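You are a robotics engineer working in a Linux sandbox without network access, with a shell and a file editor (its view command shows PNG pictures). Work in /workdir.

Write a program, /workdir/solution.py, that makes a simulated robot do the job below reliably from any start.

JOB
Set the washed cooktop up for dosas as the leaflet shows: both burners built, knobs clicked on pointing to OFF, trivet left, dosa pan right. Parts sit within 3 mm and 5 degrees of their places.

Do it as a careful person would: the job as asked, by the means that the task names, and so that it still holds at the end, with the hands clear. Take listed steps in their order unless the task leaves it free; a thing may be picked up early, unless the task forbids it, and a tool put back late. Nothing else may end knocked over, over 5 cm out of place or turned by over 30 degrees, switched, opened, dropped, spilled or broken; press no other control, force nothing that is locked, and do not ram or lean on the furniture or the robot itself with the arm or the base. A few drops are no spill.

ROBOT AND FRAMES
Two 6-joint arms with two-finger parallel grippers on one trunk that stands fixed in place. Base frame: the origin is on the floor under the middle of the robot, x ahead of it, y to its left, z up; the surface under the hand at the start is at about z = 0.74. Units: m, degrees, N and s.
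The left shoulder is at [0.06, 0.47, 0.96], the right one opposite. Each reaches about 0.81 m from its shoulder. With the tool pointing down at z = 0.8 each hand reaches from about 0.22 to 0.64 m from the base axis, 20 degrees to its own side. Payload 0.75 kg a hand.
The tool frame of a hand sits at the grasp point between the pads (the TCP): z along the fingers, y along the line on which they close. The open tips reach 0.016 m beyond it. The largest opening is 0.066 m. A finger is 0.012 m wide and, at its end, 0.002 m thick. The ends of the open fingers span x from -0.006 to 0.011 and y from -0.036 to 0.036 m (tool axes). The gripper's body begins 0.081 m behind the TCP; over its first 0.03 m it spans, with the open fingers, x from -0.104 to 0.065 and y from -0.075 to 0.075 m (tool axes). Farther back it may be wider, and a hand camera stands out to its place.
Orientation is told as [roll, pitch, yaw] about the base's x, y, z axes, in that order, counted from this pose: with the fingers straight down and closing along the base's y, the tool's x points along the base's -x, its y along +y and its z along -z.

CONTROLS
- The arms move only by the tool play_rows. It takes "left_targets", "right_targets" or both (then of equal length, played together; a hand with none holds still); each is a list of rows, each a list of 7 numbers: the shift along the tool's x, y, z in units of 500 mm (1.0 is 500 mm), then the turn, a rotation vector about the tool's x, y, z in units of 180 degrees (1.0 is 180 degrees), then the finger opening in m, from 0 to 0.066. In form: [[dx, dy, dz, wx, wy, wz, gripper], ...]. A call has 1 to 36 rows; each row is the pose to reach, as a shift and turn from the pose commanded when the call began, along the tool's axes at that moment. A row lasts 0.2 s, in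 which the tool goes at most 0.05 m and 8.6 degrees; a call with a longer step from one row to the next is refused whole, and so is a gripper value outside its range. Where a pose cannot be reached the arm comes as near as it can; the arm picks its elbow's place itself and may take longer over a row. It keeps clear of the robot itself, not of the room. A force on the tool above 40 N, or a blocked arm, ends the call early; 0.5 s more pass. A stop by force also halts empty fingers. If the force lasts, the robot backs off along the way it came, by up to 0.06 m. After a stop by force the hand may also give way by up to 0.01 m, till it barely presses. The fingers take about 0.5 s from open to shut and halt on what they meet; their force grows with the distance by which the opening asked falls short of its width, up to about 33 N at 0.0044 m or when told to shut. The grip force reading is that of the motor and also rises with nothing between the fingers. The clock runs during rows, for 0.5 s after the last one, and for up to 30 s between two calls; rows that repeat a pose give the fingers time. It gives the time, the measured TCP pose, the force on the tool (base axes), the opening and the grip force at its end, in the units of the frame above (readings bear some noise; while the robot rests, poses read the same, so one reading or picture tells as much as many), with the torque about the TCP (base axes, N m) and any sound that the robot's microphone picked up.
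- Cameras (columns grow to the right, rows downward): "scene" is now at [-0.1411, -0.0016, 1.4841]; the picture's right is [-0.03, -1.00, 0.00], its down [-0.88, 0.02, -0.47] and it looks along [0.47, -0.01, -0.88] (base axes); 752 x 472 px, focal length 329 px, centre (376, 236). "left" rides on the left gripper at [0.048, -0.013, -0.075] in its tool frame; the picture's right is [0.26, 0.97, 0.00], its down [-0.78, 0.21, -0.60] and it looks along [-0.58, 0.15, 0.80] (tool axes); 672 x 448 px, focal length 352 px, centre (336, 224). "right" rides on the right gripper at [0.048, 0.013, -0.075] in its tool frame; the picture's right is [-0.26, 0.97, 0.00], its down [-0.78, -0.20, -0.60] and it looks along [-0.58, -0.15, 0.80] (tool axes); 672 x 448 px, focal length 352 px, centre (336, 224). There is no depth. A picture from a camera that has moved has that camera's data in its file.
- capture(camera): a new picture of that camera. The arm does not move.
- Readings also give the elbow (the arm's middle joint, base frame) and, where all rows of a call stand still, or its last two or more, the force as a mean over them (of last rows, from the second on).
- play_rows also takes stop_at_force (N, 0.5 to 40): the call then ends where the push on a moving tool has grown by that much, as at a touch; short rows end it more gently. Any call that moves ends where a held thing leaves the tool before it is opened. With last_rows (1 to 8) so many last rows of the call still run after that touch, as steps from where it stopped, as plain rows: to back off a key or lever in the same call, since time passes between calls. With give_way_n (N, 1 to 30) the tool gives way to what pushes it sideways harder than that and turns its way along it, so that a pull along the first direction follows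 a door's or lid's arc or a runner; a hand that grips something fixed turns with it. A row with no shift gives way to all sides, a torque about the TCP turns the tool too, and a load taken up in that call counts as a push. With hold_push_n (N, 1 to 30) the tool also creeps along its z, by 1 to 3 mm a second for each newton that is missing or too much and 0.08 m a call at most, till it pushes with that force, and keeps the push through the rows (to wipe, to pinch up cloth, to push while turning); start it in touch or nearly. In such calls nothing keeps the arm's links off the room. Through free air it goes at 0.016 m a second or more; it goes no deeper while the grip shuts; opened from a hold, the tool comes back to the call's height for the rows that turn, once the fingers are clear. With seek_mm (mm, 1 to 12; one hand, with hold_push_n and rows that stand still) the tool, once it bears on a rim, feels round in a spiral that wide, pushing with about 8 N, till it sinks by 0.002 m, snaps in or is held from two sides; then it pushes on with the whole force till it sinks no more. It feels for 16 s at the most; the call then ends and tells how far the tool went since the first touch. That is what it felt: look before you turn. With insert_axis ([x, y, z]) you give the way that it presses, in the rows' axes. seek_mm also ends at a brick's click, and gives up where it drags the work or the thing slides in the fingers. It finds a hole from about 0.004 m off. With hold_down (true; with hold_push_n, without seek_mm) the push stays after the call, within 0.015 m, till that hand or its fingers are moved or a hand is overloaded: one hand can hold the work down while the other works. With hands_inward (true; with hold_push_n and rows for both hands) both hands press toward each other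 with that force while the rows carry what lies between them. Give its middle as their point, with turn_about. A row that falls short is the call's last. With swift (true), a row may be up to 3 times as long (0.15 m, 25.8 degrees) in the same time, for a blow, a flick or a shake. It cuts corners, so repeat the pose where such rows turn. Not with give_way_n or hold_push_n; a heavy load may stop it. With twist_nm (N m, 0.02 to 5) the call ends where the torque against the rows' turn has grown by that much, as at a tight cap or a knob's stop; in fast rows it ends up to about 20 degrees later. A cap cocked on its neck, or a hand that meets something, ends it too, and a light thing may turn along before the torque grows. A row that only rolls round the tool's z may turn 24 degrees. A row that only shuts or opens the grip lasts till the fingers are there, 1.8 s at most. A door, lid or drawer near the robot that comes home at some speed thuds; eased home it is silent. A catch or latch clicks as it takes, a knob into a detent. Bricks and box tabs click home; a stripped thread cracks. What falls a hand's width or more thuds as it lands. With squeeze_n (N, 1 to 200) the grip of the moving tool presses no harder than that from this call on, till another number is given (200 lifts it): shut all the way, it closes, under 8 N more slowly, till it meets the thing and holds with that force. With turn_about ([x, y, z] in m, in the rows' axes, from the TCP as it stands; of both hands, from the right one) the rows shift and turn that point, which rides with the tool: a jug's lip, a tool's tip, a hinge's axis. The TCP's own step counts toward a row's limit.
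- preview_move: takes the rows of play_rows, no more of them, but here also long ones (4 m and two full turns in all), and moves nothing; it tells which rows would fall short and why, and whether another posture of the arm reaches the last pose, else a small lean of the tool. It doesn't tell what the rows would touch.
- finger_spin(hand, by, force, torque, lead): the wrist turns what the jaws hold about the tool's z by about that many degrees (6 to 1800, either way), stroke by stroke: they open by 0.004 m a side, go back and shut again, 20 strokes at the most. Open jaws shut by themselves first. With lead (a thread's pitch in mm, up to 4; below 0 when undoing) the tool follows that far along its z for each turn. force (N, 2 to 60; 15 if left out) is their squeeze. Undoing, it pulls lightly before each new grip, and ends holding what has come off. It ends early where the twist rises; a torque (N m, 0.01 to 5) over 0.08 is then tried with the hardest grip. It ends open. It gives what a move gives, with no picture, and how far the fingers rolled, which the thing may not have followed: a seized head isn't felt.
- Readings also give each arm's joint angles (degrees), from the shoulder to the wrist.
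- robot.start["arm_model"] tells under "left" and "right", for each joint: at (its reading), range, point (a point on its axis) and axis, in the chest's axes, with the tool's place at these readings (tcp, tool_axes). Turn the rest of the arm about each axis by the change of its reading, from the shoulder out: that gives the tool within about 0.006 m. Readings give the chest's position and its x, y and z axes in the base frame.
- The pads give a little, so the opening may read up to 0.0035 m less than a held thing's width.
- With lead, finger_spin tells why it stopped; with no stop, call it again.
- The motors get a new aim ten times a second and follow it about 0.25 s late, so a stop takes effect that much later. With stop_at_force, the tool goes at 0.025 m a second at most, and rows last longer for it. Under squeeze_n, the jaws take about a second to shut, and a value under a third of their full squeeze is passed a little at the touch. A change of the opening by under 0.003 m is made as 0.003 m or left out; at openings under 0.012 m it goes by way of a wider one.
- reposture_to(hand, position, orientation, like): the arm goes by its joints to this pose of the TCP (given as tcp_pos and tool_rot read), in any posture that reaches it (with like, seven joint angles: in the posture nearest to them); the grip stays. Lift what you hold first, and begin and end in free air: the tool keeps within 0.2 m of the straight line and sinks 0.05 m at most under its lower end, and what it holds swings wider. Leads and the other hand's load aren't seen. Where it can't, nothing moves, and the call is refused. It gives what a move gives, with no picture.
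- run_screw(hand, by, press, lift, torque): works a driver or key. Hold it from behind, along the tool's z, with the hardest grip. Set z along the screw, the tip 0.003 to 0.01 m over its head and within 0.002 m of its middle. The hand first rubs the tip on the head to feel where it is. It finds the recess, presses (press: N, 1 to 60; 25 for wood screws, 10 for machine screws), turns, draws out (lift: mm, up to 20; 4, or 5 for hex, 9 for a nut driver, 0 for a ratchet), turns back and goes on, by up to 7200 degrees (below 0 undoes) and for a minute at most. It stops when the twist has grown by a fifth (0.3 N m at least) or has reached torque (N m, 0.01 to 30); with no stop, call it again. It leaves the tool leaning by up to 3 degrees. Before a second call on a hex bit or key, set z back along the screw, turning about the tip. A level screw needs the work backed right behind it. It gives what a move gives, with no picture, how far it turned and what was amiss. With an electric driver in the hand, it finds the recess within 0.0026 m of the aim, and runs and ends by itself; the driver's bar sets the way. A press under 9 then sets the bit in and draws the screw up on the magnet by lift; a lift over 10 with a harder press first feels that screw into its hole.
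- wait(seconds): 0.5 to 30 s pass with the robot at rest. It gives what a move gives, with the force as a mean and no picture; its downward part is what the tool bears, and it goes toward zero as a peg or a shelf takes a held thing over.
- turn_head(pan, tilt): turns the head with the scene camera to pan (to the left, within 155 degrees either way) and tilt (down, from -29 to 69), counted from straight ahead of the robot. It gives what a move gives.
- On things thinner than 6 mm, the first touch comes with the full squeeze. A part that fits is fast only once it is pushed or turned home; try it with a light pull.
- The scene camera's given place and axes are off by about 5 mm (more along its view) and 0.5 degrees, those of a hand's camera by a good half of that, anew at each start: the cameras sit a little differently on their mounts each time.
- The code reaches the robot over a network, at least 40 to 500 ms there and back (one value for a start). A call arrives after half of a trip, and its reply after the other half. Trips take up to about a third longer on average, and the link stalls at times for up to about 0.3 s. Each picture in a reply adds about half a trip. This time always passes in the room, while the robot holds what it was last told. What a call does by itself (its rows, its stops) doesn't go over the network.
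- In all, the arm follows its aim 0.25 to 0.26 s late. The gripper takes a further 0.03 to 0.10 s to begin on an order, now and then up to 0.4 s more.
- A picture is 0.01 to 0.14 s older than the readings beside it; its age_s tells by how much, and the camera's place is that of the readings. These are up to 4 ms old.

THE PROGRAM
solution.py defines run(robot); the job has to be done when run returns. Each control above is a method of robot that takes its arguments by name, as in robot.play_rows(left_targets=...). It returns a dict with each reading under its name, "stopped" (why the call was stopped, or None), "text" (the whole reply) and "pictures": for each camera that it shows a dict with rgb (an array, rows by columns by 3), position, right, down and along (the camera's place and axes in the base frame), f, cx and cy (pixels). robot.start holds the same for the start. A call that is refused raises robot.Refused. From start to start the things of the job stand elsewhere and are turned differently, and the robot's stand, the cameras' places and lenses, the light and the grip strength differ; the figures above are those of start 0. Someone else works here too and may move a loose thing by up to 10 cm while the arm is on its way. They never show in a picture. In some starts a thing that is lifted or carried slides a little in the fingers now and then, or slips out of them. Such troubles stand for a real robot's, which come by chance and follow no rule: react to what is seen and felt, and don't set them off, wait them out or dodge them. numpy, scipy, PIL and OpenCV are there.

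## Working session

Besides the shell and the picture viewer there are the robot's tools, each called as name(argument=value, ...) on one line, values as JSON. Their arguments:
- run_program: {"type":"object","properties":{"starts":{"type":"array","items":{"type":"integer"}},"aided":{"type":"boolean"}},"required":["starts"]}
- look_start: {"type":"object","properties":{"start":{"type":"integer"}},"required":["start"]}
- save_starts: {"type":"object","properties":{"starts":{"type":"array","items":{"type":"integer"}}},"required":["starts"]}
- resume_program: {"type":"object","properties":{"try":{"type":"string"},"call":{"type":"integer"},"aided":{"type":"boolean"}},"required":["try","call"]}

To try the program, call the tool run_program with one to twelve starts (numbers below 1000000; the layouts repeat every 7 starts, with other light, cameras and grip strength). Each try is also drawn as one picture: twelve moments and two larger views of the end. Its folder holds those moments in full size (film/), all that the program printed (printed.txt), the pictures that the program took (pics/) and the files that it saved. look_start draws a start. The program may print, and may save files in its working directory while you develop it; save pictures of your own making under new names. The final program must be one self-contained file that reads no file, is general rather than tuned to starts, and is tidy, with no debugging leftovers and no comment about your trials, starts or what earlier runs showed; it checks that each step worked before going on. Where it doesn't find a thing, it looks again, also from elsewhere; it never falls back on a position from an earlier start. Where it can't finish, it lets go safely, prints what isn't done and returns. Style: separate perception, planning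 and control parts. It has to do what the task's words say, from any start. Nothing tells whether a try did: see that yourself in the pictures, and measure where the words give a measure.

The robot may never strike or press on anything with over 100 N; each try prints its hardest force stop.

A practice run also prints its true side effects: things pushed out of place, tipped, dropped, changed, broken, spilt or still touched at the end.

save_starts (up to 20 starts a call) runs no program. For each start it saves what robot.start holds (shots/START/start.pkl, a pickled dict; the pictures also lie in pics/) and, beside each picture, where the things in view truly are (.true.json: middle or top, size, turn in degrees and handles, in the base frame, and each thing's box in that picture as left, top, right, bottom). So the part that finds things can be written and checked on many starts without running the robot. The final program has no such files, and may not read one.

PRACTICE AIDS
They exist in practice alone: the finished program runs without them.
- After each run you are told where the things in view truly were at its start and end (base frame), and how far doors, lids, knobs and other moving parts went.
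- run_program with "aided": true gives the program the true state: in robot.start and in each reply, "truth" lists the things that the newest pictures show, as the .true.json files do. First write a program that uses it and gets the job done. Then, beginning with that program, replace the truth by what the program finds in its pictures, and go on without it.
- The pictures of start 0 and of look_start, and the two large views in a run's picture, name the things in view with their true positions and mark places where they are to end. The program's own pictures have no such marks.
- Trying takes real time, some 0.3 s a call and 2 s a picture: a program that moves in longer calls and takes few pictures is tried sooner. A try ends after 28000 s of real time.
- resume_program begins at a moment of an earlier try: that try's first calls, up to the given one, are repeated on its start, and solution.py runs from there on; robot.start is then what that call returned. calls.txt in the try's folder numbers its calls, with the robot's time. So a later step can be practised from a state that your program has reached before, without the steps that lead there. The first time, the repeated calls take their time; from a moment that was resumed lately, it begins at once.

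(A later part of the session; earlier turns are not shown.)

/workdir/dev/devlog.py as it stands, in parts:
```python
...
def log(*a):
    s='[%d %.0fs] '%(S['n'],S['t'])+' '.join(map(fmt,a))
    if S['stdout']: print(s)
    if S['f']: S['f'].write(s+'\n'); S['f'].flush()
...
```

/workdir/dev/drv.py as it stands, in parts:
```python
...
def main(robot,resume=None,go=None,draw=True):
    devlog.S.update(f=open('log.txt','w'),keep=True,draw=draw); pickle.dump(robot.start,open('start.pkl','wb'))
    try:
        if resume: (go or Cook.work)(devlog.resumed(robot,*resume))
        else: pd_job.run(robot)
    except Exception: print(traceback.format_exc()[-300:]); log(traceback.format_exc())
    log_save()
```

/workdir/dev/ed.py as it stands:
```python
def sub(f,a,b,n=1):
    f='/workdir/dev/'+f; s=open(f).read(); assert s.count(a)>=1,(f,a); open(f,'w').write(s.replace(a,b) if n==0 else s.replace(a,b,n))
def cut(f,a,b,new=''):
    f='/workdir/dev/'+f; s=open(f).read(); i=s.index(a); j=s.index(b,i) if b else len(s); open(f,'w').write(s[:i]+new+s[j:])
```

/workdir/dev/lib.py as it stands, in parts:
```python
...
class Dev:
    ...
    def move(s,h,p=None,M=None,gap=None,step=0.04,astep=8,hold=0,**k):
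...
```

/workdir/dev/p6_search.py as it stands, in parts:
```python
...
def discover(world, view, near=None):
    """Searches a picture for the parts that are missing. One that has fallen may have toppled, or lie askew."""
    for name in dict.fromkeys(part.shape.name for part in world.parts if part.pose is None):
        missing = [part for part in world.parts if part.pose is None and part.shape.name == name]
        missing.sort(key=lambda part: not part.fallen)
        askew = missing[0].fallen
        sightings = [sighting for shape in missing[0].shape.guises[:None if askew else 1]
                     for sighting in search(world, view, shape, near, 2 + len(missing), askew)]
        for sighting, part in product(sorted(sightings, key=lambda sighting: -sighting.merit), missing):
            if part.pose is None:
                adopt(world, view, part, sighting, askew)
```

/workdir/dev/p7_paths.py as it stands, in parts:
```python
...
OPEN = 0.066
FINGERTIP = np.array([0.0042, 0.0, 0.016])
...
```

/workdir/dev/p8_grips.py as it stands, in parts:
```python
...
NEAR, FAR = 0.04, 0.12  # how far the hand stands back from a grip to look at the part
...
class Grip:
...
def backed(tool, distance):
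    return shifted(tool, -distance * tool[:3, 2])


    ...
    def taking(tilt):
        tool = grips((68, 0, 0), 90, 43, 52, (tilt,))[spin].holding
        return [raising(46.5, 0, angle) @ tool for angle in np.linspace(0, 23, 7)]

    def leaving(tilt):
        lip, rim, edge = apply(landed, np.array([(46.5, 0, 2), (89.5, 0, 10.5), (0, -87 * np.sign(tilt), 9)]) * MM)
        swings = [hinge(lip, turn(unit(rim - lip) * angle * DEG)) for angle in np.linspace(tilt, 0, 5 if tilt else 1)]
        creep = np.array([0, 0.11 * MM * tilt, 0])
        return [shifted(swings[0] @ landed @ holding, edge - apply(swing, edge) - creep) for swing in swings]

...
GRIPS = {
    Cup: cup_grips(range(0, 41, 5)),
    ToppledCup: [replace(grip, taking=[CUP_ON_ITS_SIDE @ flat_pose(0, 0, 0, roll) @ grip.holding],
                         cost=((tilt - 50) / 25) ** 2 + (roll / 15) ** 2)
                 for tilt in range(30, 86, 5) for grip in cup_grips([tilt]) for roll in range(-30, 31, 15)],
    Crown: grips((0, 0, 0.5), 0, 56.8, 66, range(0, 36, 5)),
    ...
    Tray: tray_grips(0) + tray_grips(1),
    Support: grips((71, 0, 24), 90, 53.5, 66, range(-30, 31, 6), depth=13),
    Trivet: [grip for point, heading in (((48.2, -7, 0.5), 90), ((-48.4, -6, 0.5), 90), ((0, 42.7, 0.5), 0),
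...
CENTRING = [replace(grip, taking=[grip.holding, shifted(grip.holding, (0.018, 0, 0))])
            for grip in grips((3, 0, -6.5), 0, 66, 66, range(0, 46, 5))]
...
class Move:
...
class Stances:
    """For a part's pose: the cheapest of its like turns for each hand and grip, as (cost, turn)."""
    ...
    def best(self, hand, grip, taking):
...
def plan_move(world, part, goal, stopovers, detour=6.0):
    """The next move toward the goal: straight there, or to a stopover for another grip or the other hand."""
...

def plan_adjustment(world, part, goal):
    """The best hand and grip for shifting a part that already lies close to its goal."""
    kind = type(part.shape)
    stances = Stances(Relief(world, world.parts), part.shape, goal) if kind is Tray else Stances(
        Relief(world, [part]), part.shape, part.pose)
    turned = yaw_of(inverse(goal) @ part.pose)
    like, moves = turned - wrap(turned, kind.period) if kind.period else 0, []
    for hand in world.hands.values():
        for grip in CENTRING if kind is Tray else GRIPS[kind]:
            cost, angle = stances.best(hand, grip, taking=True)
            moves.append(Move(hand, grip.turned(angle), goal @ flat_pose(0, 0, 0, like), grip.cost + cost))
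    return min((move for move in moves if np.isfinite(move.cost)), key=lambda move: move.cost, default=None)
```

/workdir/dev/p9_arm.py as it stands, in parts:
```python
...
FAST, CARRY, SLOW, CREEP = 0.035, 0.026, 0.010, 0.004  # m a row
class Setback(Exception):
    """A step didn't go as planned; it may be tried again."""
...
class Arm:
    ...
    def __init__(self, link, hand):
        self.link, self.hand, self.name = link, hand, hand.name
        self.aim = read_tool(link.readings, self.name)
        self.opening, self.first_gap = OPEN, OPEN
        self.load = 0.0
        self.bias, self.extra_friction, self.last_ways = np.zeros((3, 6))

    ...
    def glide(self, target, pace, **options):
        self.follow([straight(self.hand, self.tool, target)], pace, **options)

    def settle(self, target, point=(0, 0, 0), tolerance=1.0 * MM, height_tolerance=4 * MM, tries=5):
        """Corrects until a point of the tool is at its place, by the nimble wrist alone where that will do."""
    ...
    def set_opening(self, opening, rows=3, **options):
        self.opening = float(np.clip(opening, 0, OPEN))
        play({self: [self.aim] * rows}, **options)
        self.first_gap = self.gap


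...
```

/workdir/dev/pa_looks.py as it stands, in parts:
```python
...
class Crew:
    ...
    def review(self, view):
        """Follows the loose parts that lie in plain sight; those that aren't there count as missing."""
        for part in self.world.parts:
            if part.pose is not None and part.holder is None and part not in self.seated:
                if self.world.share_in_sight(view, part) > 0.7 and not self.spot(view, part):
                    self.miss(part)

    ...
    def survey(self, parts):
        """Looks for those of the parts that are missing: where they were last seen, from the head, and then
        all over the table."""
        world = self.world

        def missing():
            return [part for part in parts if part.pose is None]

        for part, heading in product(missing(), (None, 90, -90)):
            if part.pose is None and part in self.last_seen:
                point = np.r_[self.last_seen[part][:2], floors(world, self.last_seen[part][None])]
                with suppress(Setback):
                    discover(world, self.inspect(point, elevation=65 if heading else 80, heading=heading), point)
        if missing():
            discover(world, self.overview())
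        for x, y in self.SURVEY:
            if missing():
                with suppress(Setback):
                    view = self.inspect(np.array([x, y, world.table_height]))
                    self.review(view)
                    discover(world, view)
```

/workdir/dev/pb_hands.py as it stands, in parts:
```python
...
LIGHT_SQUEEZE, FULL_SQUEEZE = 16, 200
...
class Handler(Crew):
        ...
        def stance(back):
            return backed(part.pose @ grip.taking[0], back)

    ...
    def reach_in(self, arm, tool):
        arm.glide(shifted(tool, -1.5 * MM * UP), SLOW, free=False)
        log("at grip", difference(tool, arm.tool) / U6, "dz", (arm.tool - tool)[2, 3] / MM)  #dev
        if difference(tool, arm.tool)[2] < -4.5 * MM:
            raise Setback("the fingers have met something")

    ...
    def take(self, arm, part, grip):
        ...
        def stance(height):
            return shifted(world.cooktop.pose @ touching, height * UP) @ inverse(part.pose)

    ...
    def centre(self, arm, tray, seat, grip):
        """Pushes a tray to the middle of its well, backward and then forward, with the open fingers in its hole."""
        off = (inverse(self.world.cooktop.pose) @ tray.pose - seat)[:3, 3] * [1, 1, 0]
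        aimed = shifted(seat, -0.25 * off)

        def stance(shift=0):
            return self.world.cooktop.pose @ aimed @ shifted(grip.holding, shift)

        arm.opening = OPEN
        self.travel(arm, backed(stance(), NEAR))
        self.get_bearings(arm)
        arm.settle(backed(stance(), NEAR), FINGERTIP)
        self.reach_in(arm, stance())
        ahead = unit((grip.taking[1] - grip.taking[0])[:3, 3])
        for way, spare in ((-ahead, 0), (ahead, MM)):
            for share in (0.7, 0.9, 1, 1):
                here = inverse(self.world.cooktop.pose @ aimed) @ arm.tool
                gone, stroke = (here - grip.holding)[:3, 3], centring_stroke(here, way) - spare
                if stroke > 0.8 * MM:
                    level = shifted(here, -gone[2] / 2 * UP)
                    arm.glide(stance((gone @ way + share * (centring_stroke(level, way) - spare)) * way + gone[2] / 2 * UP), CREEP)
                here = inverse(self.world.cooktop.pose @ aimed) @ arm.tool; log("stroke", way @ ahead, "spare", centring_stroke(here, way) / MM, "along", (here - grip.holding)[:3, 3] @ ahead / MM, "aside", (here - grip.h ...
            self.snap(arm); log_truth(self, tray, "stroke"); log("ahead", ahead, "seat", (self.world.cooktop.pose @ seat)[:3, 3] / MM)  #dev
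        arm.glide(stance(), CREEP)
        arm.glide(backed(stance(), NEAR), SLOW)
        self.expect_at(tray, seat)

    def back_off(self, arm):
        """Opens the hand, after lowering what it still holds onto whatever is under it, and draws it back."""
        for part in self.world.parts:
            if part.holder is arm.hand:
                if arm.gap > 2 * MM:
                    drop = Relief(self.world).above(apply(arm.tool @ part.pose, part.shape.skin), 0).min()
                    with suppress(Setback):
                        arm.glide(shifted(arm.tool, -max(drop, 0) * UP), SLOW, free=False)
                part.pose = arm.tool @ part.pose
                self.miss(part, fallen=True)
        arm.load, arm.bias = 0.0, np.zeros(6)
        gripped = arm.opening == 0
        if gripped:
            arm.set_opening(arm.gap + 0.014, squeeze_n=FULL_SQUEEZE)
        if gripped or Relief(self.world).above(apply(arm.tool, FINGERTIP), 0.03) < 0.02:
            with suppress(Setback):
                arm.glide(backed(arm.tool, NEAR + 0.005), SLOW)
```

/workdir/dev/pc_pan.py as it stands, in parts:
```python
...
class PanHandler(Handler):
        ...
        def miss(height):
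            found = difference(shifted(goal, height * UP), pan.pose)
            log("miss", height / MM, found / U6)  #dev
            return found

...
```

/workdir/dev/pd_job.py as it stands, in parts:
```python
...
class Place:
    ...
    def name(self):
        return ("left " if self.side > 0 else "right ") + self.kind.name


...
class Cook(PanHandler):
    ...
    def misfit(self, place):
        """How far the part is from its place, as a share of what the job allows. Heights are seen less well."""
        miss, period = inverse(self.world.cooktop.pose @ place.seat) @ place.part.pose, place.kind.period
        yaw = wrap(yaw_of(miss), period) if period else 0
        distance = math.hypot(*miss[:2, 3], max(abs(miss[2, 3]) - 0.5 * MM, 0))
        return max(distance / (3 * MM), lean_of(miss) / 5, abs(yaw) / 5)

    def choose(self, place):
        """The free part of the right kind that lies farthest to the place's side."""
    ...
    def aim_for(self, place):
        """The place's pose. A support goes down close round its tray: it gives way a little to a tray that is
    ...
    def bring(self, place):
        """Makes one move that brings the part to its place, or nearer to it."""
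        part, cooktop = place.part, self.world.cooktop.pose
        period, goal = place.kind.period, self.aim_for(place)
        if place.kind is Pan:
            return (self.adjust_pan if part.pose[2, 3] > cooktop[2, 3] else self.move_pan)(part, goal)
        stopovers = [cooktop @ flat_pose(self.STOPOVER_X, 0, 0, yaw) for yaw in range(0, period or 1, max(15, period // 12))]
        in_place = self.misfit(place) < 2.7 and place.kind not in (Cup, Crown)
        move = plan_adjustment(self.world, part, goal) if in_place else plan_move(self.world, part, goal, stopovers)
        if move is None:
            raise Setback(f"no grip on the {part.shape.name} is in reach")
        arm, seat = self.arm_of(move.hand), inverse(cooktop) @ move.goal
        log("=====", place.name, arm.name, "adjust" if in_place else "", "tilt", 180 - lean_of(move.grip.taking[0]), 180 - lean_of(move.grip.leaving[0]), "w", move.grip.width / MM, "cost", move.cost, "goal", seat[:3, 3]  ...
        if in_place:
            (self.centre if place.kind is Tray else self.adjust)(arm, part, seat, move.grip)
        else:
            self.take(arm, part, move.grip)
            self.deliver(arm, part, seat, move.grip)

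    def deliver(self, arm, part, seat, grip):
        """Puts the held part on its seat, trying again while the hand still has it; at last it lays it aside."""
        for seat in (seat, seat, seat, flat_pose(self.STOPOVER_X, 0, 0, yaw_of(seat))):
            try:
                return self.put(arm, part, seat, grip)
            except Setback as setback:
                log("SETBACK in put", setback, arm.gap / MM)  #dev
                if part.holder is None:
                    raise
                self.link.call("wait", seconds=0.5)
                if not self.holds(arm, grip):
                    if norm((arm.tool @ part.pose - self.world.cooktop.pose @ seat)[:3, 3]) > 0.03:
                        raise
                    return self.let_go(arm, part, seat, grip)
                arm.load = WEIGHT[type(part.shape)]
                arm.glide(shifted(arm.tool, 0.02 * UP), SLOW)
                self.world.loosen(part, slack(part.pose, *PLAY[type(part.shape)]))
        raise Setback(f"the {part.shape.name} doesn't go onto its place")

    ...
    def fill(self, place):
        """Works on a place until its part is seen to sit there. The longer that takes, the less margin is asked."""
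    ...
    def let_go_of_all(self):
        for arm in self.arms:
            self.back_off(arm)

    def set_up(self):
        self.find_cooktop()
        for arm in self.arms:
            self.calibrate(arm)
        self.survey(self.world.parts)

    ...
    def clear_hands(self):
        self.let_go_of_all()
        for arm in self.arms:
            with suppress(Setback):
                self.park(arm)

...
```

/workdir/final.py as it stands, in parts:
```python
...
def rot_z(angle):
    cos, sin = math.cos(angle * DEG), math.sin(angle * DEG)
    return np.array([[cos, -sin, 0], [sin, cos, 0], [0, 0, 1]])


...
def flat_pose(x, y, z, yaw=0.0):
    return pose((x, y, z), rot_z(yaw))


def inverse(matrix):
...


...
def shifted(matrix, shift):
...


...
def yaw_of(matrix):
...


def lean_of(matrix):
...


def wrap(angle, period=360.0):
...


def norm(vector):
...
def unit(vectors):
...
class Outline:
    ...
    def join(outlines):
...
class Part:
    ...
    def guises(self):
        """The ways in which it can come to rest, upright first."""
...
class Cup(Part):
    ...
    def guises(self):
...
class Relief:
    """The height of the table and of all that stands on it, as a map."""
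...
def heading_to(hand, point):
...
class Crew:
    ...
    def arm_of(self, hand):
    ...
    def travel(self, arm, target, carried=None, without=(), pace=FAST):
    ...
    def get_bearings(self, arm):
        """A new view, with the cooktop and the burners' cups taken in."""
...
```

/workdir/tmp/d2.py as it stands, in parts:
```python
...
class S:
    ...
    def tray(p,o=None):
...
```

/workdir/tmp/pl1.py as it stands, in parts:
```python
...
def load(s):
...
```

```bash
cd /workdir/dev; python3 - <<'E'
from ed import *
# search: always all guises
sub('p6_search.py','''    """Searches a picture for the parts that are missing. One that has fallen may have toppled, or lie askew."""''','''    """Searches a picture for the parts that are missing. They may have toppled; one that has fallen may lie askew."""''')
sub('p6_search.py','missing[0].shape.guises[:None if askew else 1]','missing[0].shape.guises')
sub('pa_looks.py','''                    self.review(view)
                    discover(world, view)
''','''                    self.review(view)
                    discover(world, view)
        for part in missing():
            part.fallen = True
''')
# opening on backing off
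sub('p9_arm.py','self.opening, self.first_gap = OPEN, OPEN','self.opening = self.former_opening = self.first_gap = OPEN')
sub('p9_arm.py','''        self.opening = float(np.clip(opening, 0, OPEN))
''','''        self.former_opening, self.opening = self.opening or self.former_opening, float(np.clip(opening, 0, OPEN))
''')
sub('pb_hands.py','arm.set_opening(arm.gap + 0.014, squeeze_n=FULL_SQUEEZE)','arm.set_opening(max(arm.gap + 0.014, arm.former_opening), rows=4, squeeze_n=FULL_SQUEEZE)')
sub('pb_hands.py','''        arm.glide(shifted(tool, -1.5 * MM * UP), SLOW, free=False)
        log("at grip"''','''        """Goes down to a grip. Fingers that have sunk too deep could hook the part, so they are drawn up again."""
        arm.glide(shifted(tool, -1.5 * MM * UP), SLOW, free=False)
        if (arm.tool - tool)[2, 3] < -4 * MM:
            log("SETBACK too deep", (arm.tool - tool)[2, 3] / MM)  #dev
            arm.settle(tool, FINGERTIP, tolerance=2.5 * MM, height_tolerance=3 * MM)
        log("at grip"''')
sub('p8_grips.py','range(-30, 31, 6), depth=13)','range(-30, 31, 6), depth=12)')
E
cat drv.py solution_dev.py; cat ../tmp/t_drop.py; cat ../tmp/t_topple.py; cat devlog.py | head -80
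```

```text
from pd_job import *
import pd_job,devlog,pickle,traceback
def main(robot,resume=None,go=None,draw=True):
    devlog.S.update(f=open('log.txt','w'),keep=True,draw=draw); pickle.dump(robot.start,open('start.pkl','wb'))
    try:
        if resume: (go or Cook.work)(devlog.resumed(robot,*resume))
        else: pd_job.run(robot)
    except Exception: print(traceback.format_exc()[-300:]); log(traceback.format_exc())
    log_save()
import sys; sys.path.insert(0,'/workdir/dev')
from drv import *
def run(robot): main(robot,draw=False)
import sys; sys.path.insert(0,'/workdir/dev')
from drv import *
def go(robot):
    c=Cook(robot); c.set_up(); rng=np.random.default_rng(int(abs(robot.start['left_tcp_pos'][0])*1e4))
    for kinds in ((Knob,Crown),(Knob,Crown),(Knob,Cup)):
      for place in c.places[::-1]:
        if place.kind not in kinds: continue
        try:
            part=place.part=c.choose(place); goal=c.aim_for(place)
            stop=[c.world.cooktop.pose @ flat_pose(c.STOPOVER_X, 0, 0, yaw) for yaw in range(0, part.shape.period or 1, 30)]
            m=plan_move(c.world,part,goal,stop); arm=c.arm_of(m.hand); c.take(arm,part,m.grip)
            h=rng.uniform(0.01,0.09); arm.glide(shifted(arm.tool,h*UP),CARRY); p=(arm.tool@part.pose)[:3,3]
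            arm.set_opening(arm.gap+0.008); c.back_off(arm); r=c.link.call('wait',seconds=2); r=c.link.call('capture',camera=arm.name)
            t=min([t for t in r['truth'] if t['name']==devlog.NAMES[type(part.shape).__name__]],key=lambda t:norm(p-t['centre']))
            print(place.name,'from',int((p[2]-0.74)*1000),'moved',np.round((t['centre']-p)[:2]*1000),'z',t['centre'][2],'tilt',t['tilt'])
            checkpoint(c); c.survey([part])
        except (Setback,Impasse,AttributeError) as e: print(place.name,e); c.let_go_of_all()
def run(robot):
    pd_job.run=go; main(robot,draw=False)
import sys; sys.path.insert(0,'/workdir/dev')
from drv import *
import glob
CK=[('068_start4',208),('068_start4',354),('068_start5',192),('068_start6',212),('068_start6',360)]
def go(c):
    for p in c.world.parts:
        if p.pose is None: p.fallen=True
    for place in c.places[:2]: c.fill(place)
    c.clear_hands()
def run(robot):
    def t(ck): return pickle.load(open('/workdir/runs/%s/state_%03d.pkl'%ck,'rb'))[1].link.readings['time_s']
    ck=min(CK,key=lambda ck:abs(t(ck)-robot.start['time_s'])); print(ck,t(ck),robot.start['time_s'])
    main(robot,ck,go,draw=True)
import numpy as np, pickle, time, cv2, os
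np.set_printoptions(suppress=True,linewidth=220,precision=2)
U6=np.r_[[.001]*3,[np.pi/180]*3]
S=dict(f=None,calls=[],n=0,t=0,fits=0,draw=False,stdout=False,keep=False,start=None)
def fmt(a): return '%.3g'%a if isinstance(a,(float,np.floating)) and abs(a)<100 else '%.0f'%a if isinstance(a,(float,np.floating)) else str(a)
def log(*a):
    s='[%d %.0fs] '%(S['n'],S['t'])+' '.join(map(fmt,a))
    if S['stdout']: print(s)
    if S['f']: S['f'].write(s+'\n'); S['f'].flush()
def log_call(name,k,r):
    S['n']+=1; S['t']=r.get('time_s',S['t'])
    if S['keep']: S['calls'].append((name,k,r))
    if 'truth' in r: S['truth']=r['truth']
    if r.get('stopped'): log('STOP',name,r['stopped'])
    for l in r.get('text','').split('\n'):
        if any(w in l.lower() for w in ('sound','heard','click','thud','short','microph')): log('  >',l[:200])
def log_save():
    if S['keep']: pickle.dump(S['calls'],open('log.pkl','wb'))
    if 'obs' in S: pickle.dump(S['obs'],open('obs.pkl','wb'))
def log_fit(world,view,thing,expected,fit,mask,good):
    from p0_geometry import difference
    log('  fit',view.camera.name,thing.shape.name,'held' if thing.holder else '','OK' if good else 'BAD','sup',fit.support,'len',round(fit.length),'sur',fit.surprise,difference(expected,fit.pose)/U6,'sd',np.sqrt(np.diag(fit.covariance))/U6)
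    if thing.shape.name=='dosa pan' and S['draw']: S.setdefault('obs',[]).append(dict(n=S['n'],rgb=view.picture.rgb,f=view.picture.focal,c=view.picture.centre,expected=expected,pose=fit.pose,mask=mask,eye=view.eye,cam=view.camera.name,truth=S.get('truth'),cook=world.cooktop.pose.copy()))
    if S['draw']:
        from viz import overlay
        t0=time.process_time()
        os.makedirs('fits',exist_ok=True); a=overlay(view.picture,[(thing.shape,fit.pose,mask)],1.5)
        cv2.imwrite('fits/%03d_%s%s.jpg'%(S['n'],thing.shape.name.replace(' ','_'),'' if good else '_BAD'),a[:,:,::-1])
NAMES={'Cup':'burner cup','ToppledCup':'burner cup','Tray':'washed drip tray','Crown':'brass burner crown','Support':'washed pan support','Trivet':'washed trivet','Pan':'washed dosa pan','Knob':'cooktop knob'}
def log_truth(crew,part,label):
    if 'truth' not in S: return
    from p0_geometry import apply,yaw_of,lean_of,wrap
    P=part.pose
    if part.holder is not None: P=[a for a in crew.arms if a.hand is part.holder][0].tool@P
    kind=type(part.shape).__name__; c=apply(P,(0,0,part.shape.height/2))
    T=[t for t in S['truth'] if t['name']==NAMES[kind]]
    if not T: return log('TRUTH',label,'not in view')
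    t=min(T,key=lambda t:np.linalg.norm(c-t['centre'])); yaw=t['yaw']+(90 if kind=='Knob' else 0)
    if 'off' in S and part.holder is not None:
        from p0_geometry import inverse
        T=inverse(P@inverse(part.pose)); log('INHAND',label,'true',apply(T,np.array(t['centre'])+S['off'])*1000,'est',apply(T,c)*1000)
    if label=='before': S['off']=c-t['centre']
    log('TRUTH',label,kind,np.array(t['centre'])*1000,'z',np.array(t['foot_top_z'])*1000,'yaw',yaw,'tilt',t['tilt'],'| est-true',(c-t['centre'])*1000,'dyaw',wrap(yaw_of(P)-yaw,part.shape.period) if part.shape.period else 0,'lean',lean_of(P))

def checkpoint(crew):
    if not S['keep']: return
    r=crew.link.robot; crew.link.robot=None; rd=crew.link.readings; crew.link.readings={k:v for k,v in rd.items() if k!='pictures'}
    pickle.dump((S['n'],crew),open('state_%03d.pkl'%S['n'],'wb')); crew.link.robot=r; crew.link.readings=rd; log('CHECKPOINT',S['n'])
def resumed(robot,run,n):
    import glob
    S['n'],crew=pickle.load(open(glob.glob('/workdir/runs/'+run+'*')[0]+'/state_%03d.pkl'%n,'rb')); crew.link.robot=robot; return crew

def log_misfit(c,place):
    from p0_geometry import inverse,yaw_of,lean_of,wrap
    m=inverse(c.world.cooktop.pose@place.seat)@place.part.pose; p=place.kind.period
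    log('MISFIT',place.name,m[:3,3]*1000,'lean',lean_of(m),'yaw',wrap(yaw_of(m),p) if p else 0); log_truth(c,place.part,'left')
```

```bash
cd /workdir; cat dev/pc_pan.py
```

```text
from pb_hands import *  #dev

# ======================================================================================
# Control 4: moving the pan.
# ======================================================================================

PAN_SHARES = {"left": 8.9, "right": 6.1}  # N, of its weight
PAN_PLAY = spread((6, 6, 3), (3, 2, 4))  # in the fingers
LANDING_DRIFT = np.array([1.1 * MM, 0, 0])  # it comes to rest this much farther away than it seems to hover


def borne_pose(holds):
    """Where the pan is by the arms that hold it: their grips fix a line in it, their turns the roll about that."""
    inner, outer = (np.array([apply(tool, FINGERTIP) for tool in tools])
                    for tools in (holds.values(), [arm.tool for arm in holds]))
    axes = Rotation.from_matrix([(arm.tool @ inverse(hold))[:3, :3] for arm, hold in holds.items()]).mean().as_matrix()
    axes = turn(np.cross(unit(axes @ (inner[1] - inner[0])), unit(outer[1] - outer[0]))) @ axes
    return pose(outer.mean(0) - axes @ inner.mean(0), axes)


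class PanHandler(Handler):
    def expect_pan(self, pan, where, shift_mm=6, turn_deg=3):
        self.world.put(pan, where, spread(shift_mm, turn_deg))

    def spot_pan(self, view, pan):
        """Its outline half fits at several poses close together, so the best of those is taken."""
        as_expected = self.world.match(view, pan)
        self.world.loosen(pan, PAN_PLAY)
        if self.world.match(view, pan) < as_expected + 0.06:
            self.world.loosen(pan, -PAN_PLAY)
        return self.world.observe(view, pan)

    def choose_ear(self, pan, yaw):
        """Both ears look alike: counts the one that lies nearer to this yaw as the pan's x."""
        if abs(wrap(yaw_of(pan.pose) - yaw)) > 90:
            self.world.put(pan, pan.pose @ flat_pose(0, 0, 0, 180), leeway(pan.shape, (1, 1, 1), 0.5, 1))

    def drag(self, arm, pan, grip, path):
        """Leads the pan over the table by its rim. Where it is seen to lag, the hand aims farther."""
        self.approach(arm, pan, grip)
        self.reach_in(arm, pan.pose @ grip.holding)
        arm.set_opening(0, rows=4, squeeze_n=FULL_SQUEEZE)
        log("rim gap", arm.gap / MM)  #dev
        self.check_hold(arm, grip)
        hold, goal = inverse(pan.pose) @ arm.tool, path[-1]
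        path = [pan.pose, *path[1:]]
        for _ in range(3):
            arm.follow([leg_through(arm.hand, [arm.tool] + [step @ hold for step in path[1:]])], 1.5 * SLOW, free=False)
            self.check_hold(arm, grip)
            end = arm.tool @ inverse(hold)
            self.world.put(pan, flat_pose(*end[:2, 3], pan.pose[2, 3], yaw_of(end)), leeway(pan.shape, (8, 8, 1), 0.5, 5))
            seen = self.spot(self.snap(arm), pan)
            log("wanted", goal[:3, 3] / MM, yaw_of(goal), "got", pan.pose[:3, 3] / MM, yaw_of(pan.pose), seen); log_truth(self, pan, "dragged")  #dev
            lag = (goal - pan.pose)[:3, 3] * [1, 1, 0]
            if not seen or norm(lag) < 7 * MM or not at_launch(self.world, goal):
                break
            path = sliding(end, shifted(path[-1], lag))
        arm.relax()
        self.world.loosen(pan, leeway(pan.shape, (3, 3, 0.1), 0.1, 3))
        arm.set_opening(grip.opening)
        arm.glide(backed(arm.tool, NEAR), CARRY)
        self.verify(pan)

    def fetch(self, arm, pan):
        """Drags the pan to the mouth of the lane."""
        for _ in range(6):
            self.choose_ear(pan, LAUNCH_YAW / 2)
            log("pan at", pan.pose[:3, 3] / MM, yaw_of(pan.pose)); log_truth(self, pan, "fetch")  #dev
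            if at_launch(self.world, pan.pose):
                return
            plan = plan_drag(self.world, pan)
            if plan is None:
                break
            self.drag(arm, pan, *plan)
        raise Setback("the pan can't be brought within reach of both hands")

    def lead_ear(self, arm, steps):
        for load, stage in groupby(steps, key=lambda step: step[0]):
            arm.load = load
            tools = [tool for _, tool in stage]
            arm.follow([leg_through(arm.hand, [arm.tool, *tools])], SLOW, free=False)
            log("reared", arm.gap / MM, (arm.tool - tools[-1])[:3, 3] / MM, difference(tools[-1], arm.tool)[3:] / DEG, self.link.readings[arm.name + "_contact_force"])  #dev
            self.check_pinches(arm)

    def pinch_ear(self, arm, pan, grip):
        self.approach(arm, pan, grip)
        arm.glide(pan.pose @ grip.taking[0], SLOW, free=False)
        log("at ear", difference(pan.pose @ grip.taking[0], arm.tool) / U6)  #dev
        arm.set_opening(0, rows=6, squeeze_n=FULL_SQUEEZE)
        log("ear gap", arm.gap / MM)  #dev
        self.check_pinches(arm)

    def pinch_rim(self, arm, pan):
        """Pinches the rim of the pan that the other hand holds, after a look from where its outline shows well."""
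        def stance(back):
            return backed(pan.pose @ RIM_GRIP.holding, back)

        arm.opening = OPEN
        if lean_of(pan.pose) > 30:
            for tool in viewpoints(arm.hand, Relief(self.world), pan.pose[:3, 3], 0.36, 55, -150)[:20:7]:
                self.take_route(arm, tool)
                if self.spot_pan(self.get_bearings(arm), pan):
                    break
            else:
                raise Setback("the pan is not where it should stand")
            log_truth(self, pan, "vantage")  #dev
        self.take_route(arm, stance(FAR if lean_of(pan.pose) > 30 else NEAR))
        arm.opening = RIM_GRIP.opening
        arm.glide(stance(NEAR), SLOW)
        self.spot_pan(self.snap(arm), pan)
        log_truth(self, pan, "join")  #dev
        arm.glide(stance(0.025), SLOW)
        arm.settle(stance(0.025), FINGERTIP, tolerance=1.5 * MM)
        arm.glide(stance(0), SLOW, free=False)
        log("at rim", difference(stance(0), arm.tool) / U6)  #dev
        arm.set_opening(0, rows=4, squeeze_n=FULL_SQUEEZE)
        log("rim gap", arm.gap / MM)  #dev
        self.check_hold(arm, RIM_GRIP)

    def stand_up(self, pan):
        """Stands the pan in the lane, with both hands on it. If that fails, it is laid down again where it was."""
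        left, right = self.arms
        self.pinch_ear(right, pan, WEDGED_PINCH)
        steps = plan_rearing(self.world, pan)
        try:
            self.lead_ear(right, steps[1:])
            self.expect_pan(pan, right.tool @ inverse(EAR_PINCH.holding), 7, 5)
            self.link.capture("scene"); log_truth(self, pan, "reared"); checkpoint(self)  #dev
            for tries_left in (2, 1, 0):
                try:
                    return self.pinch_rim(left, pan)
                except Setback as setback:
                    log("SETBACK in join", setback)  #dev
                    if left.opening == 0:
                        left.set_opening(RIM_GRIP.opening)
                    left.glide(backed(left.tool, NEAR), SLOW)
                    self.world.loosen(pan, spread(5, 3))
                    if not tries_left:
                        raise
        except Setback:
            self.miss(pan)
            if right.gap > 2 * MM:
                self.lead_ear(right, steps[nearest([tool for _, tool in steps], right.tool)::-1])
            raise

    def check_pinches(self, *arms):
        if min(arm.gap for arm in arms) < 2 * MM:
            raise Setback("the pan is not between the fingers")

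    def holds_on(self, pan):
        return {arm: inverse(pan.pose) @ arm.tool for arm in self.arms}

    def take_weight(self, pan, *shares):
        holds = self.holds_on(pan)
        for share in shares:
            for arm in self.arms:
                arm.load = share * PAN_SHARES[arm.name]
            follow({arm: [np.array([arm.joints] * 2)] for arm in self.arms}, CREEP, free=False)
        self.expect_pan(pan, borne_pose(holds), 1, 0.7)
        log_truth(self, pan, "weight")  #dev

    def bearing_leg(self, arm, tools):
        """A stretched arm under load reads a large force when its elbow works against its shoulder, and the
        shoulder is too weak to lift. So it makes a short move up with the elbow, and down with the shoulder."""
        leg = leg_through(arm.hand, [arm.tool, *tools])
        if leg is not None and leg[0, ELBOW] < STRETCHED and np.ptp(leg[:, ELBOW]) < 7:
            sparing_elbow = with_joint_at_rest(arm.hand, leg, ELBOW)
            sinks = sparing_elbow[-1, SHOULDER] > leg[0, SHOULDER]
            return sparing_elbow if sinks else with_joint_at_rest(arm.hand, leg, SHOULDER)
        return leg

    def bear(self, pan, path, pace, free=True):
        """Moves the pan through these poses with both hands; after a stop it goes on from where it is."""
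        holds = self.holds_on(pan)
        for tries_left in range(4, -1, -1):
            try:
                follow({arm: [self.bearing_leg(arm, [step @ hold for step in path])] for arm, hold in holds.items()},
                       pace, free=free)
                break
            except Setback:
                self.check_pinches(*self.arms)
                path = path[nearest(path, borne_pose(holds)):]
                if not tries_left:
                    raise
        for arm, hold in holds.items(): log("  borne", arm.name, arm.gap / MM, (apply(arm.tool, FINGERTIP) - apply(path[-1] @ hold, FINGERTIP)) / MM, difference(path[-1] @ hold, arm.tool)[3:] / DEG, self.link.readings[arm.name + "_contact_force"], arm.joints.round(), arm.bias)  #dev
        self.check_pinches(*self.arms)
        turned = norm(difference(pan.pose, path[-1])[3:]) / DEG
        self.expect_pan(pan, borne_pose(holds), 1 + turned / 40, (1.5 + turned / 25, 0.7, 0.7))
        self.watch(pan)

    def watch(self, pan):
        """Looks at the pan in the hands, through the left camera and from the head."""
        log_truth(self, pan, "by hands")  #dev
        self.spot_pan(self.snap(self.arms[0]), pan)
        log_truth(self, pan, "by left")  #dev
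        if lean_of(pan.pose) < 30:
            view = self.world.view(self.link.capture("scene"), self.world.head)
            self.world.observe(view, self.world.cooktop)
            self.world.observe(view, pan)
            log_truth(self, pan, "by scene")  #dev

    def set_down(self, pan, goal):
        """Brings the pan true just over its goal and lowers it, until it is seen to sit there; then lets go."""
        def miss(height):
            found = difference(shifted(goal, height * UP), pan.pose)
            log("miss", height / MM, found / U6)  #dev
            return found

        goal = shifted(goal, -LANDING_DRIFT)
        for _ in range(3):
            for _ in range(5):
                self.bear(pan, [shifted(goal, 6 * MM * UP)], CREEP)
                off = miss(6 * MM)
                if norm(off[:2]) < 1.2 * MM and abs(off[2]) < 3 * MM and norm(off[3:]) < 1.5 * DEG:
                    break
            for depth in (1.5 * MM, 3 * MM, 4 * MM):
                self.bear(pan, [shifted(goal, -depth * UP)], CREEP, free=False)
                if miss(0)[2] < 1.5 * MM and lean_of(pan.pose) < 1:
                    break
            if norm(miss(0)[:2]) < 1.6 * MM:
                break
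        for arm in self.arms:
            arm.bias = np.zeros(6)
        self.take_weight(pan, 0.5, 0)
        self.link.capture("scene"); log_truth(self, pan, "rest")  #dev
        for arm, grip in zip(self.arms, (RIM_GRIP, EAR_PINCH)):
            arm.opening = grip.opening
        play({arm: [arm.aim] * 3 for arm in self.arms})
        self.world.put(pan, flat_pose(*pan.pose[:2, 3], goal[2, 3], yaw_of(pan.pose)), leeway(pan.shape, (3, 3, 0.6), 0.6, 3))
        for arm in self.arms:
            arm.glide(backed(arm.tool, NEAR), SLOW)

    def abandon(self, pan):
        """Lowers the pan onto whatever is under it, as far as the hands still have it."""
        holds = {arm: hold for arm, hold in self.holds_on(pan).items() if arm.opening == 0 and arm.gap > 2 * MM}
        drop = Relief(self.world, [pan]).above(apply(pan.pose, pan.shape.skin), 0).min()
        with suppress(Setback):
            if holds and drop > 0:
                path = [shifted(pan.pose, -height * UP) for height in stepped(0, drop, 5)]
                follow({arm: [leg_through(arm.hand, [arm.tool] + [step @ hold for step in path])]
                        for arm, hold in holds.items()}, SLOW, free=False)
        self.miss(pan)

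    def move_pan(self, pan, goal):
        self.fetch(self.arms[1], pan)
        checkpoint(self)  #dev
        self.stand_up(pan)
        checkpoint(self)  #dev
        try:
            self.take_weight(pan, 0.35, 0.7, 1)
            for path in plan_carry(pan, goal):
                self.bear(pan, path, 0.7 * SLOW)
            checkpoint(self)  #dev
            self.set_down(pan, goal)
        except Setback:
            self.abandon(pan)
            raise

    def adjust_pan(self, pan, goal):
        """Takes the pan up from its support again, to correct it by what it was seen to be off from above."""
        left, right = self.arms
        self.choose_ear(pan, yaw_of(goal))
        correction = goal @ inverse(pan.pose)
        self.pinch_ear(right, pan, EAR_PINCH)
        self.pinch_rim(left, pan)
        self.world.loosen(pan, leeway(pan.shape, (2, 2, 0.5), 0.5, 1))
        self.watch(pan)
        goal = flat_pose(*(correction @ pan.pose)[:2, 3], goal[2, 3], yaw_of(correction @ pan.pose))
        self.take_weight(pan, 0.5, 1)
        self.bear(pan, [shifted(pan.pose, 8 * MM * UP)], CREEP)
        self.set_down(pan, goal)
```

```bash
cd /workdir/dev; python3 - <<'E'
from ed import *
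cut('p8_grips.py','def plan_adjustment(world, part, goal):',None,'''def cheapest(moves):
    return min((move for move in moves if np.isfinite(move.cost)), key=lambda move: move.cost, default=None)


def plan_adjustment(world, part, goal):
    """The best hand and grip for shifting a part that already lies close to its goal."""
    stances, moves = Stances(Relief(world, [part]), part.shape, part.pose), []
    turned = yaw_of(inverse(goal) @ part.pose)
    like_goal = goal @ flat_pose(0, 0, 0, turned - wrap(turned, part.shape.period))
    for hand, grip in product(world.hands.values(), GRIPS[type(part.shape)]):
        cost, angle = stances.best(hand, grip, taking=True)
        moves.append(Move(hand, grip.turned(angle), like_goal, grip.cost + cost))
    return cheapest(moves)


def plan_centring(world, tray, goal):
    """The best hand and stance for pushing a tray to the middle of its well. To get into its hole the fingers
    can stand ahead of the cup or behind it, but hardly to its side."""
    stances, moves = Stances(Relief(world, world.parts), tray.shape, goal), []
    for hand, grip, angle in product(world.hands.values(), CENTRING, range(0, 360, 10)):
        along, aside, _ = (inverse(goal @ flat_pose(0, 0, 0, angle)) @ tray.pose)[:3, 3]
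        if abs(aside) < 7 * MM:
            grip = replace(grip, taking=[shifted(grip.holding, (0.8 * along, 0, 0)), *grip.taking]).turned(angle)
            moves.append(Move(hand, grip, goal, grip.cost + (aside / 0.008) ** 2 + stances.cost(hand, grip, grip.taking)))
    return cheapest(moves)
''')
cut('pd_job.py','''        in_place = self.misfit(place) < 2.7''','''    def deliver(''','''
        def carry_out(method, move):
            log("=====", place.name, move.hand.name, method.__name__.replace("centre", "adjust"), "tilt", 180 - lean_of(move.grip.taking[0]), 180 - lean_of(move.grip.leaving[0]), "w", move.grip.width / MM, "cost", move.cost, "goal", (inverse(cooktop) @ move.goal)[:3, 3] / MM, yaw_of(inverse(cooktop) @ move.goal))  #dev
            method(self.arm_of(move.hand), part, inverse(cooktop) @ move.goal, move.grip)

        at_well = place.kind is Tray and norm((part.pose - goal)[:3, 3]) < 0.07
        nearly_there = place.kind in (Knob, Support, Trivet) and self.misfit(place) < 2.7
        if at_well and (move := plan_centring(self.world, part, goal)):
            carry_out(self.centre, move)
        elif nearly_there and (move := plan_adjustment(self.world, part, goal)):
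            carry_out(self.adjust, move)
        elif move := plan_move(self.world, part, goal, stopovers):
            carry_out(self.deliver, move)
        else:
            self.miss(part)
            raise Setback(f"no grip on the {part.shape.name} is in reach")

''')
sub('pd_job.py','''        """Puts the held part on its seat, trying again while the hand still has it; at last it lays it aside."""
''','''        """Takes a part and puts it on its seat, trying again while the hand still has it; at last it lays it aside."""
        self.take(arm, part, grip)
''')
sub('pb_hands.py','''        aimed = shifted(seat, -0.25 * off)

''','''        aimed = shifted(seat, -0.25 * np.clip(off, -5 * MM, 5 * MM))
        entry, _, ahead = ((tool - grip.holding)[:3, 3] for tool in grip.taking)

''')
sub('pb_hands.py','''        self.travel(arm, backed(stance(), NEAR))
        self.get_bearings(arm)
        arm.settle(backed(stance(), NEAR), FINGERTIP)
        self.reach_in(arm, stance())
        ahead = unit((grip.taking[1] - grip.taking[0])[:3, 3])
        for way, spare in ((-ahead, 0), (ahead, MM)):''','''        self.travel(arm, backed(stance(entry), NEAR))
        self.get_bearings(arm)
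        arm.settle(backed(stance(entry), NEAR), FINGERTIP)
        self.reach_in(arm, stance(entry))
        ahead = unit(ahead)  #dev
        for way, spare in ((-unit(ahead), 0), (unit(ahead), MM)):''')
E
sed -n '/def bring/,/def sits/p' pd_job.py
cat > ../tmp/t_dirs.py <<'E'
import sys; sys.path.insert(0,'/workdir/dev')
from drv import *
import glob,time
for run in ('073_start45','073_start46'):
    ck=sorted(glob.glob(f'/workdir/runs/{run}/state_*.pkl'))[2]
    c=pickle.load(open(ck,'rb'))[1]
    for place in c.places[2:4]:
        part=c.choose(place); goal=c.aim_for(place); old=part.pose
        for d in (0.002,0.012,0.025,0.05):
            out=[];t=time.time()
            for a in range(0,360,20):
                part.pose=shifted(goal,d*rot_z(a)[:,0])
                m=plan_centring(c.world,part,goal)
                out.append('--' if m is None else m.hand.name[0]+'%d'%min(m.cost,9))
            print(run,place.name,d,' '.join(out),'%.1fs'%((time.time()-t)/18))
        part.pose=old
E
python3 ../tmp/t_dirs.py
```

```text
    def bring(self, place):
        """Makes one move that brings the part to its place, or nearer to it."""
        part, cooktop = place.part, self.world.cooktop.pose
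        period, goal = place.kind.period, self.aim_for(place)
        if place.kind is Pan:
            return (self.adjust_pan if part.pose[2, 3] > cooktop[2, 3] else self.move_pan)(part, goal)
        stopovers = [cooktop @ flat_pose(self.STOPOVER_X, 0, 0, yaw) for yaw in range(0, period or 1, max(15, period // 12))]

        def carry_out(method, move):
            log("=====", place.name, move.hand.name, method.__name__.replace("centre", "adjust"), "tilt", 180 - lean_of(move.grip.taking[0]), 180 - lean_of(move.grip.leaving[0]), "w", move.grip.width / MM, "cost", move.cost, "goal", (inverse(cooktop) @ move.goal)[:3, 3] / MM, yaw_of(inverse(cooktop) @ move.goal))  #dev
            method(self.arm_of(move.hand), part, inverse(cooktop) @ move.goal, move.grip)

        at_well = place.kind is Tray and norm((part.pose - goal)[:3, 3]) < 0.07
        nearly_there = place.kind in (Knob, Support, Trivet) and self.misfit(place) < 2.7
        if at_well and (move := plan_centring(self.world, part, goal)):
            carry_out(self.centre, move)
        elif nearly_there and (move := plan_adjustment(self.world, part, goal)):
            carry_out(self.adjust, move)
        elif move := plan_move(self.world, part, goal, stopovers):
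            carry_out(self.deliver, move)
        else:
            self.miss(part)
            raise Setback(f"no grip on the {part.shape.name} is in reach")

    def deliver(self, arm, part, seat, grip):
        """Takes a part and puts it on its seat, trying again while the hand still has it; at last it lays it aside."""
        self.take(arm, part, grip)
        for seat in (seat, seat, seat, flat_pose(self.STOPOVER_X, 0, 0, yaw_of(seat))):
            try:
                return self.put(arm, part, seat, grip)
            except Setback as setback:
                log("SETBACK in put", setback, arm.gap / MM)  #dev
                if part.holder is None:
                    raise
                self.link.call("wait", seconds=0.5)
                if not self.holds(arm, grip):
                    if norm((arm.tool @ part.pose - self.world.cooktop.pose @ seat)[:3, 3]) > 0.03:
                        raise
                    return self.let_go(arm, part, seat, grip)
                arm.load = WEIGHT[type(part.shape)]
                arm.glide(shifted(arm.tool, 0.02 * UP), SLOW)
                self.world.loosen(part, slack(part.pose, *PLAY[type(part.shape)]))
        raise Setback(f"the {part.shape.name} doesn't go onto its place")

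    def sits(self, place, allowed):
073_start45 left drip tray 0.002 l2 l2 l2 l2 l2 l2 l2 l2 l2 l2 l2 l2 l2 l2 l2 l2 l2 l2 0.2s
073_start45 left drip tray 0.012 l2 l3 l5 l9 l3 l2 l2 l2 l2 l2 l3 l5 l9 l3 l2 l2 l2 l2 0.1s
073_start45 left drip tray 0.025 l3 l6 -- -- l8 l3 l2 l2 l2 l2 l4 -- -- l9 l3 l2 l2 l2 0.1s
073_start45 left drip tray 0.05 l5 -- -- -- -- l3 l2 l2 l2 l3 l9 -- -- -- l6 l3 l2 l3 0.0s
073_start45 right drip tray 0.002 r0 r0 r0 r0 r0 r0 r0 r0 r0 r0 r0 r0 r0 r0 r0 r0 r0 r0 0.4s
073_start45 right drip tray 0.012 r0 r0 r0 r0 r1 r1 r2 r1 r1 r0 r0 r0 r0 r1 r1 r2 r1 r1 0.2s
073_start45 right drip tray 0.025 r0 r0 r0 r0 r1 r2 r4 r1 r1 r0 r0 r0 r0 r1 r1 r4 r1 r1 0.1s
073_start45 right drip tray 0.05 r1 r1 r1 r1 r1 r3 -- r2 r1 r0 r0 r0 r0 r1 r2 -- r2 r1 0.0s
073_start46 left drip tray 0.002 l2 l2 l2 l2 l2 l2 l2 l2 l2 l2 l2 l2 l2 l2 l2 l2 l2 l2 0.2s
073_start46 left drip tray 0.012 l3 l3 l6 -- l5 l3 l2 l2 l2 l2 l3 l5 -- l5 l3 l2 l2 l2 0.1s
073_start46 left drip tray 0.025 l3 l6 -- -- -- l4 l3 l2 l2 l3 l4 -- -- -- l6 l3 l2 l2 0.1s
073_start46 left drip tray 0.05 l6 -- -- -- -- l9 l3 l2 l2 l3 l9 -- -- -- -- l6 l3 l3 0.0s
073_start46 right drip tray 0.002 r2 r2 r2 r2 r2 r2 r2 r2 r2 r2 r2 r2 r2 r2 r2 r2 r2 r2 0.2s
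073_start46 right drip tray 0.012 r3 r2 r2 r3 r3 r6 -- r6 r3 r3 r2 r2 r3 r3 r6 -- r7 r3 0.1s
073_start46 right drip tray 0.025 r3 r2 r2 r3 r7 -- -- -- r6 r3 r2 r2 r3 r5 -- -- -- r8 0.1s
073_start46 right drip tray 0.05 r8 r4 r4 r8 -- -- -- -- -- r3 r2 r2 r3 -- -- -- -- -- 0.0s
```

```bash
cd /workdir; cat > tmp/t_off.py <<'E'
import sys; sys.path.insert(0,'/workdir/dev')
from drv import *
def go(robot):
    c=Cook(robot); c.set_up(); rng=np.random.default_rng(int(abs(robot.start['left_tcp_pos'][0])*1e4))
    for place in c.places[:2]: c.fill(place)
    for place in c.places[2:4]:
        try:
            part=place.part=c.choose(place); goal=c.aim_for(place)
            m=plan_move(c.world,part,goal,[]); arm=c.arm_of(m.hand)
            d=rng.choice([0.01,0.018,0.03,0.045,0.06]); a=heading_to(m.hand,goal[:3,3])+rng.uniform(-40,40)+rng.choice([0,180])
            seat=inverse(c.world.cooktop.pose)@shifted(m.goal,d*rot_z(a)[:,0]+min(d/4,0.011)*UP)
            c.deliver(arm,part,seat,m.grip); n=devlog.S['n']
            c.fill(place); print(place.name,d,round(a),'ok after',devlog.S['n']-n,'calls')
        except (Setback,Impasse,AttributeError) as e: print(place.name,d,a,e); c.let_go_of_all()
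    c.clear_hands()
def run(robot):
    pd_job.run=go; main(robot,draw=False)
E
cp tmp/t_off.py solution.py
```

```text
(no output)
```

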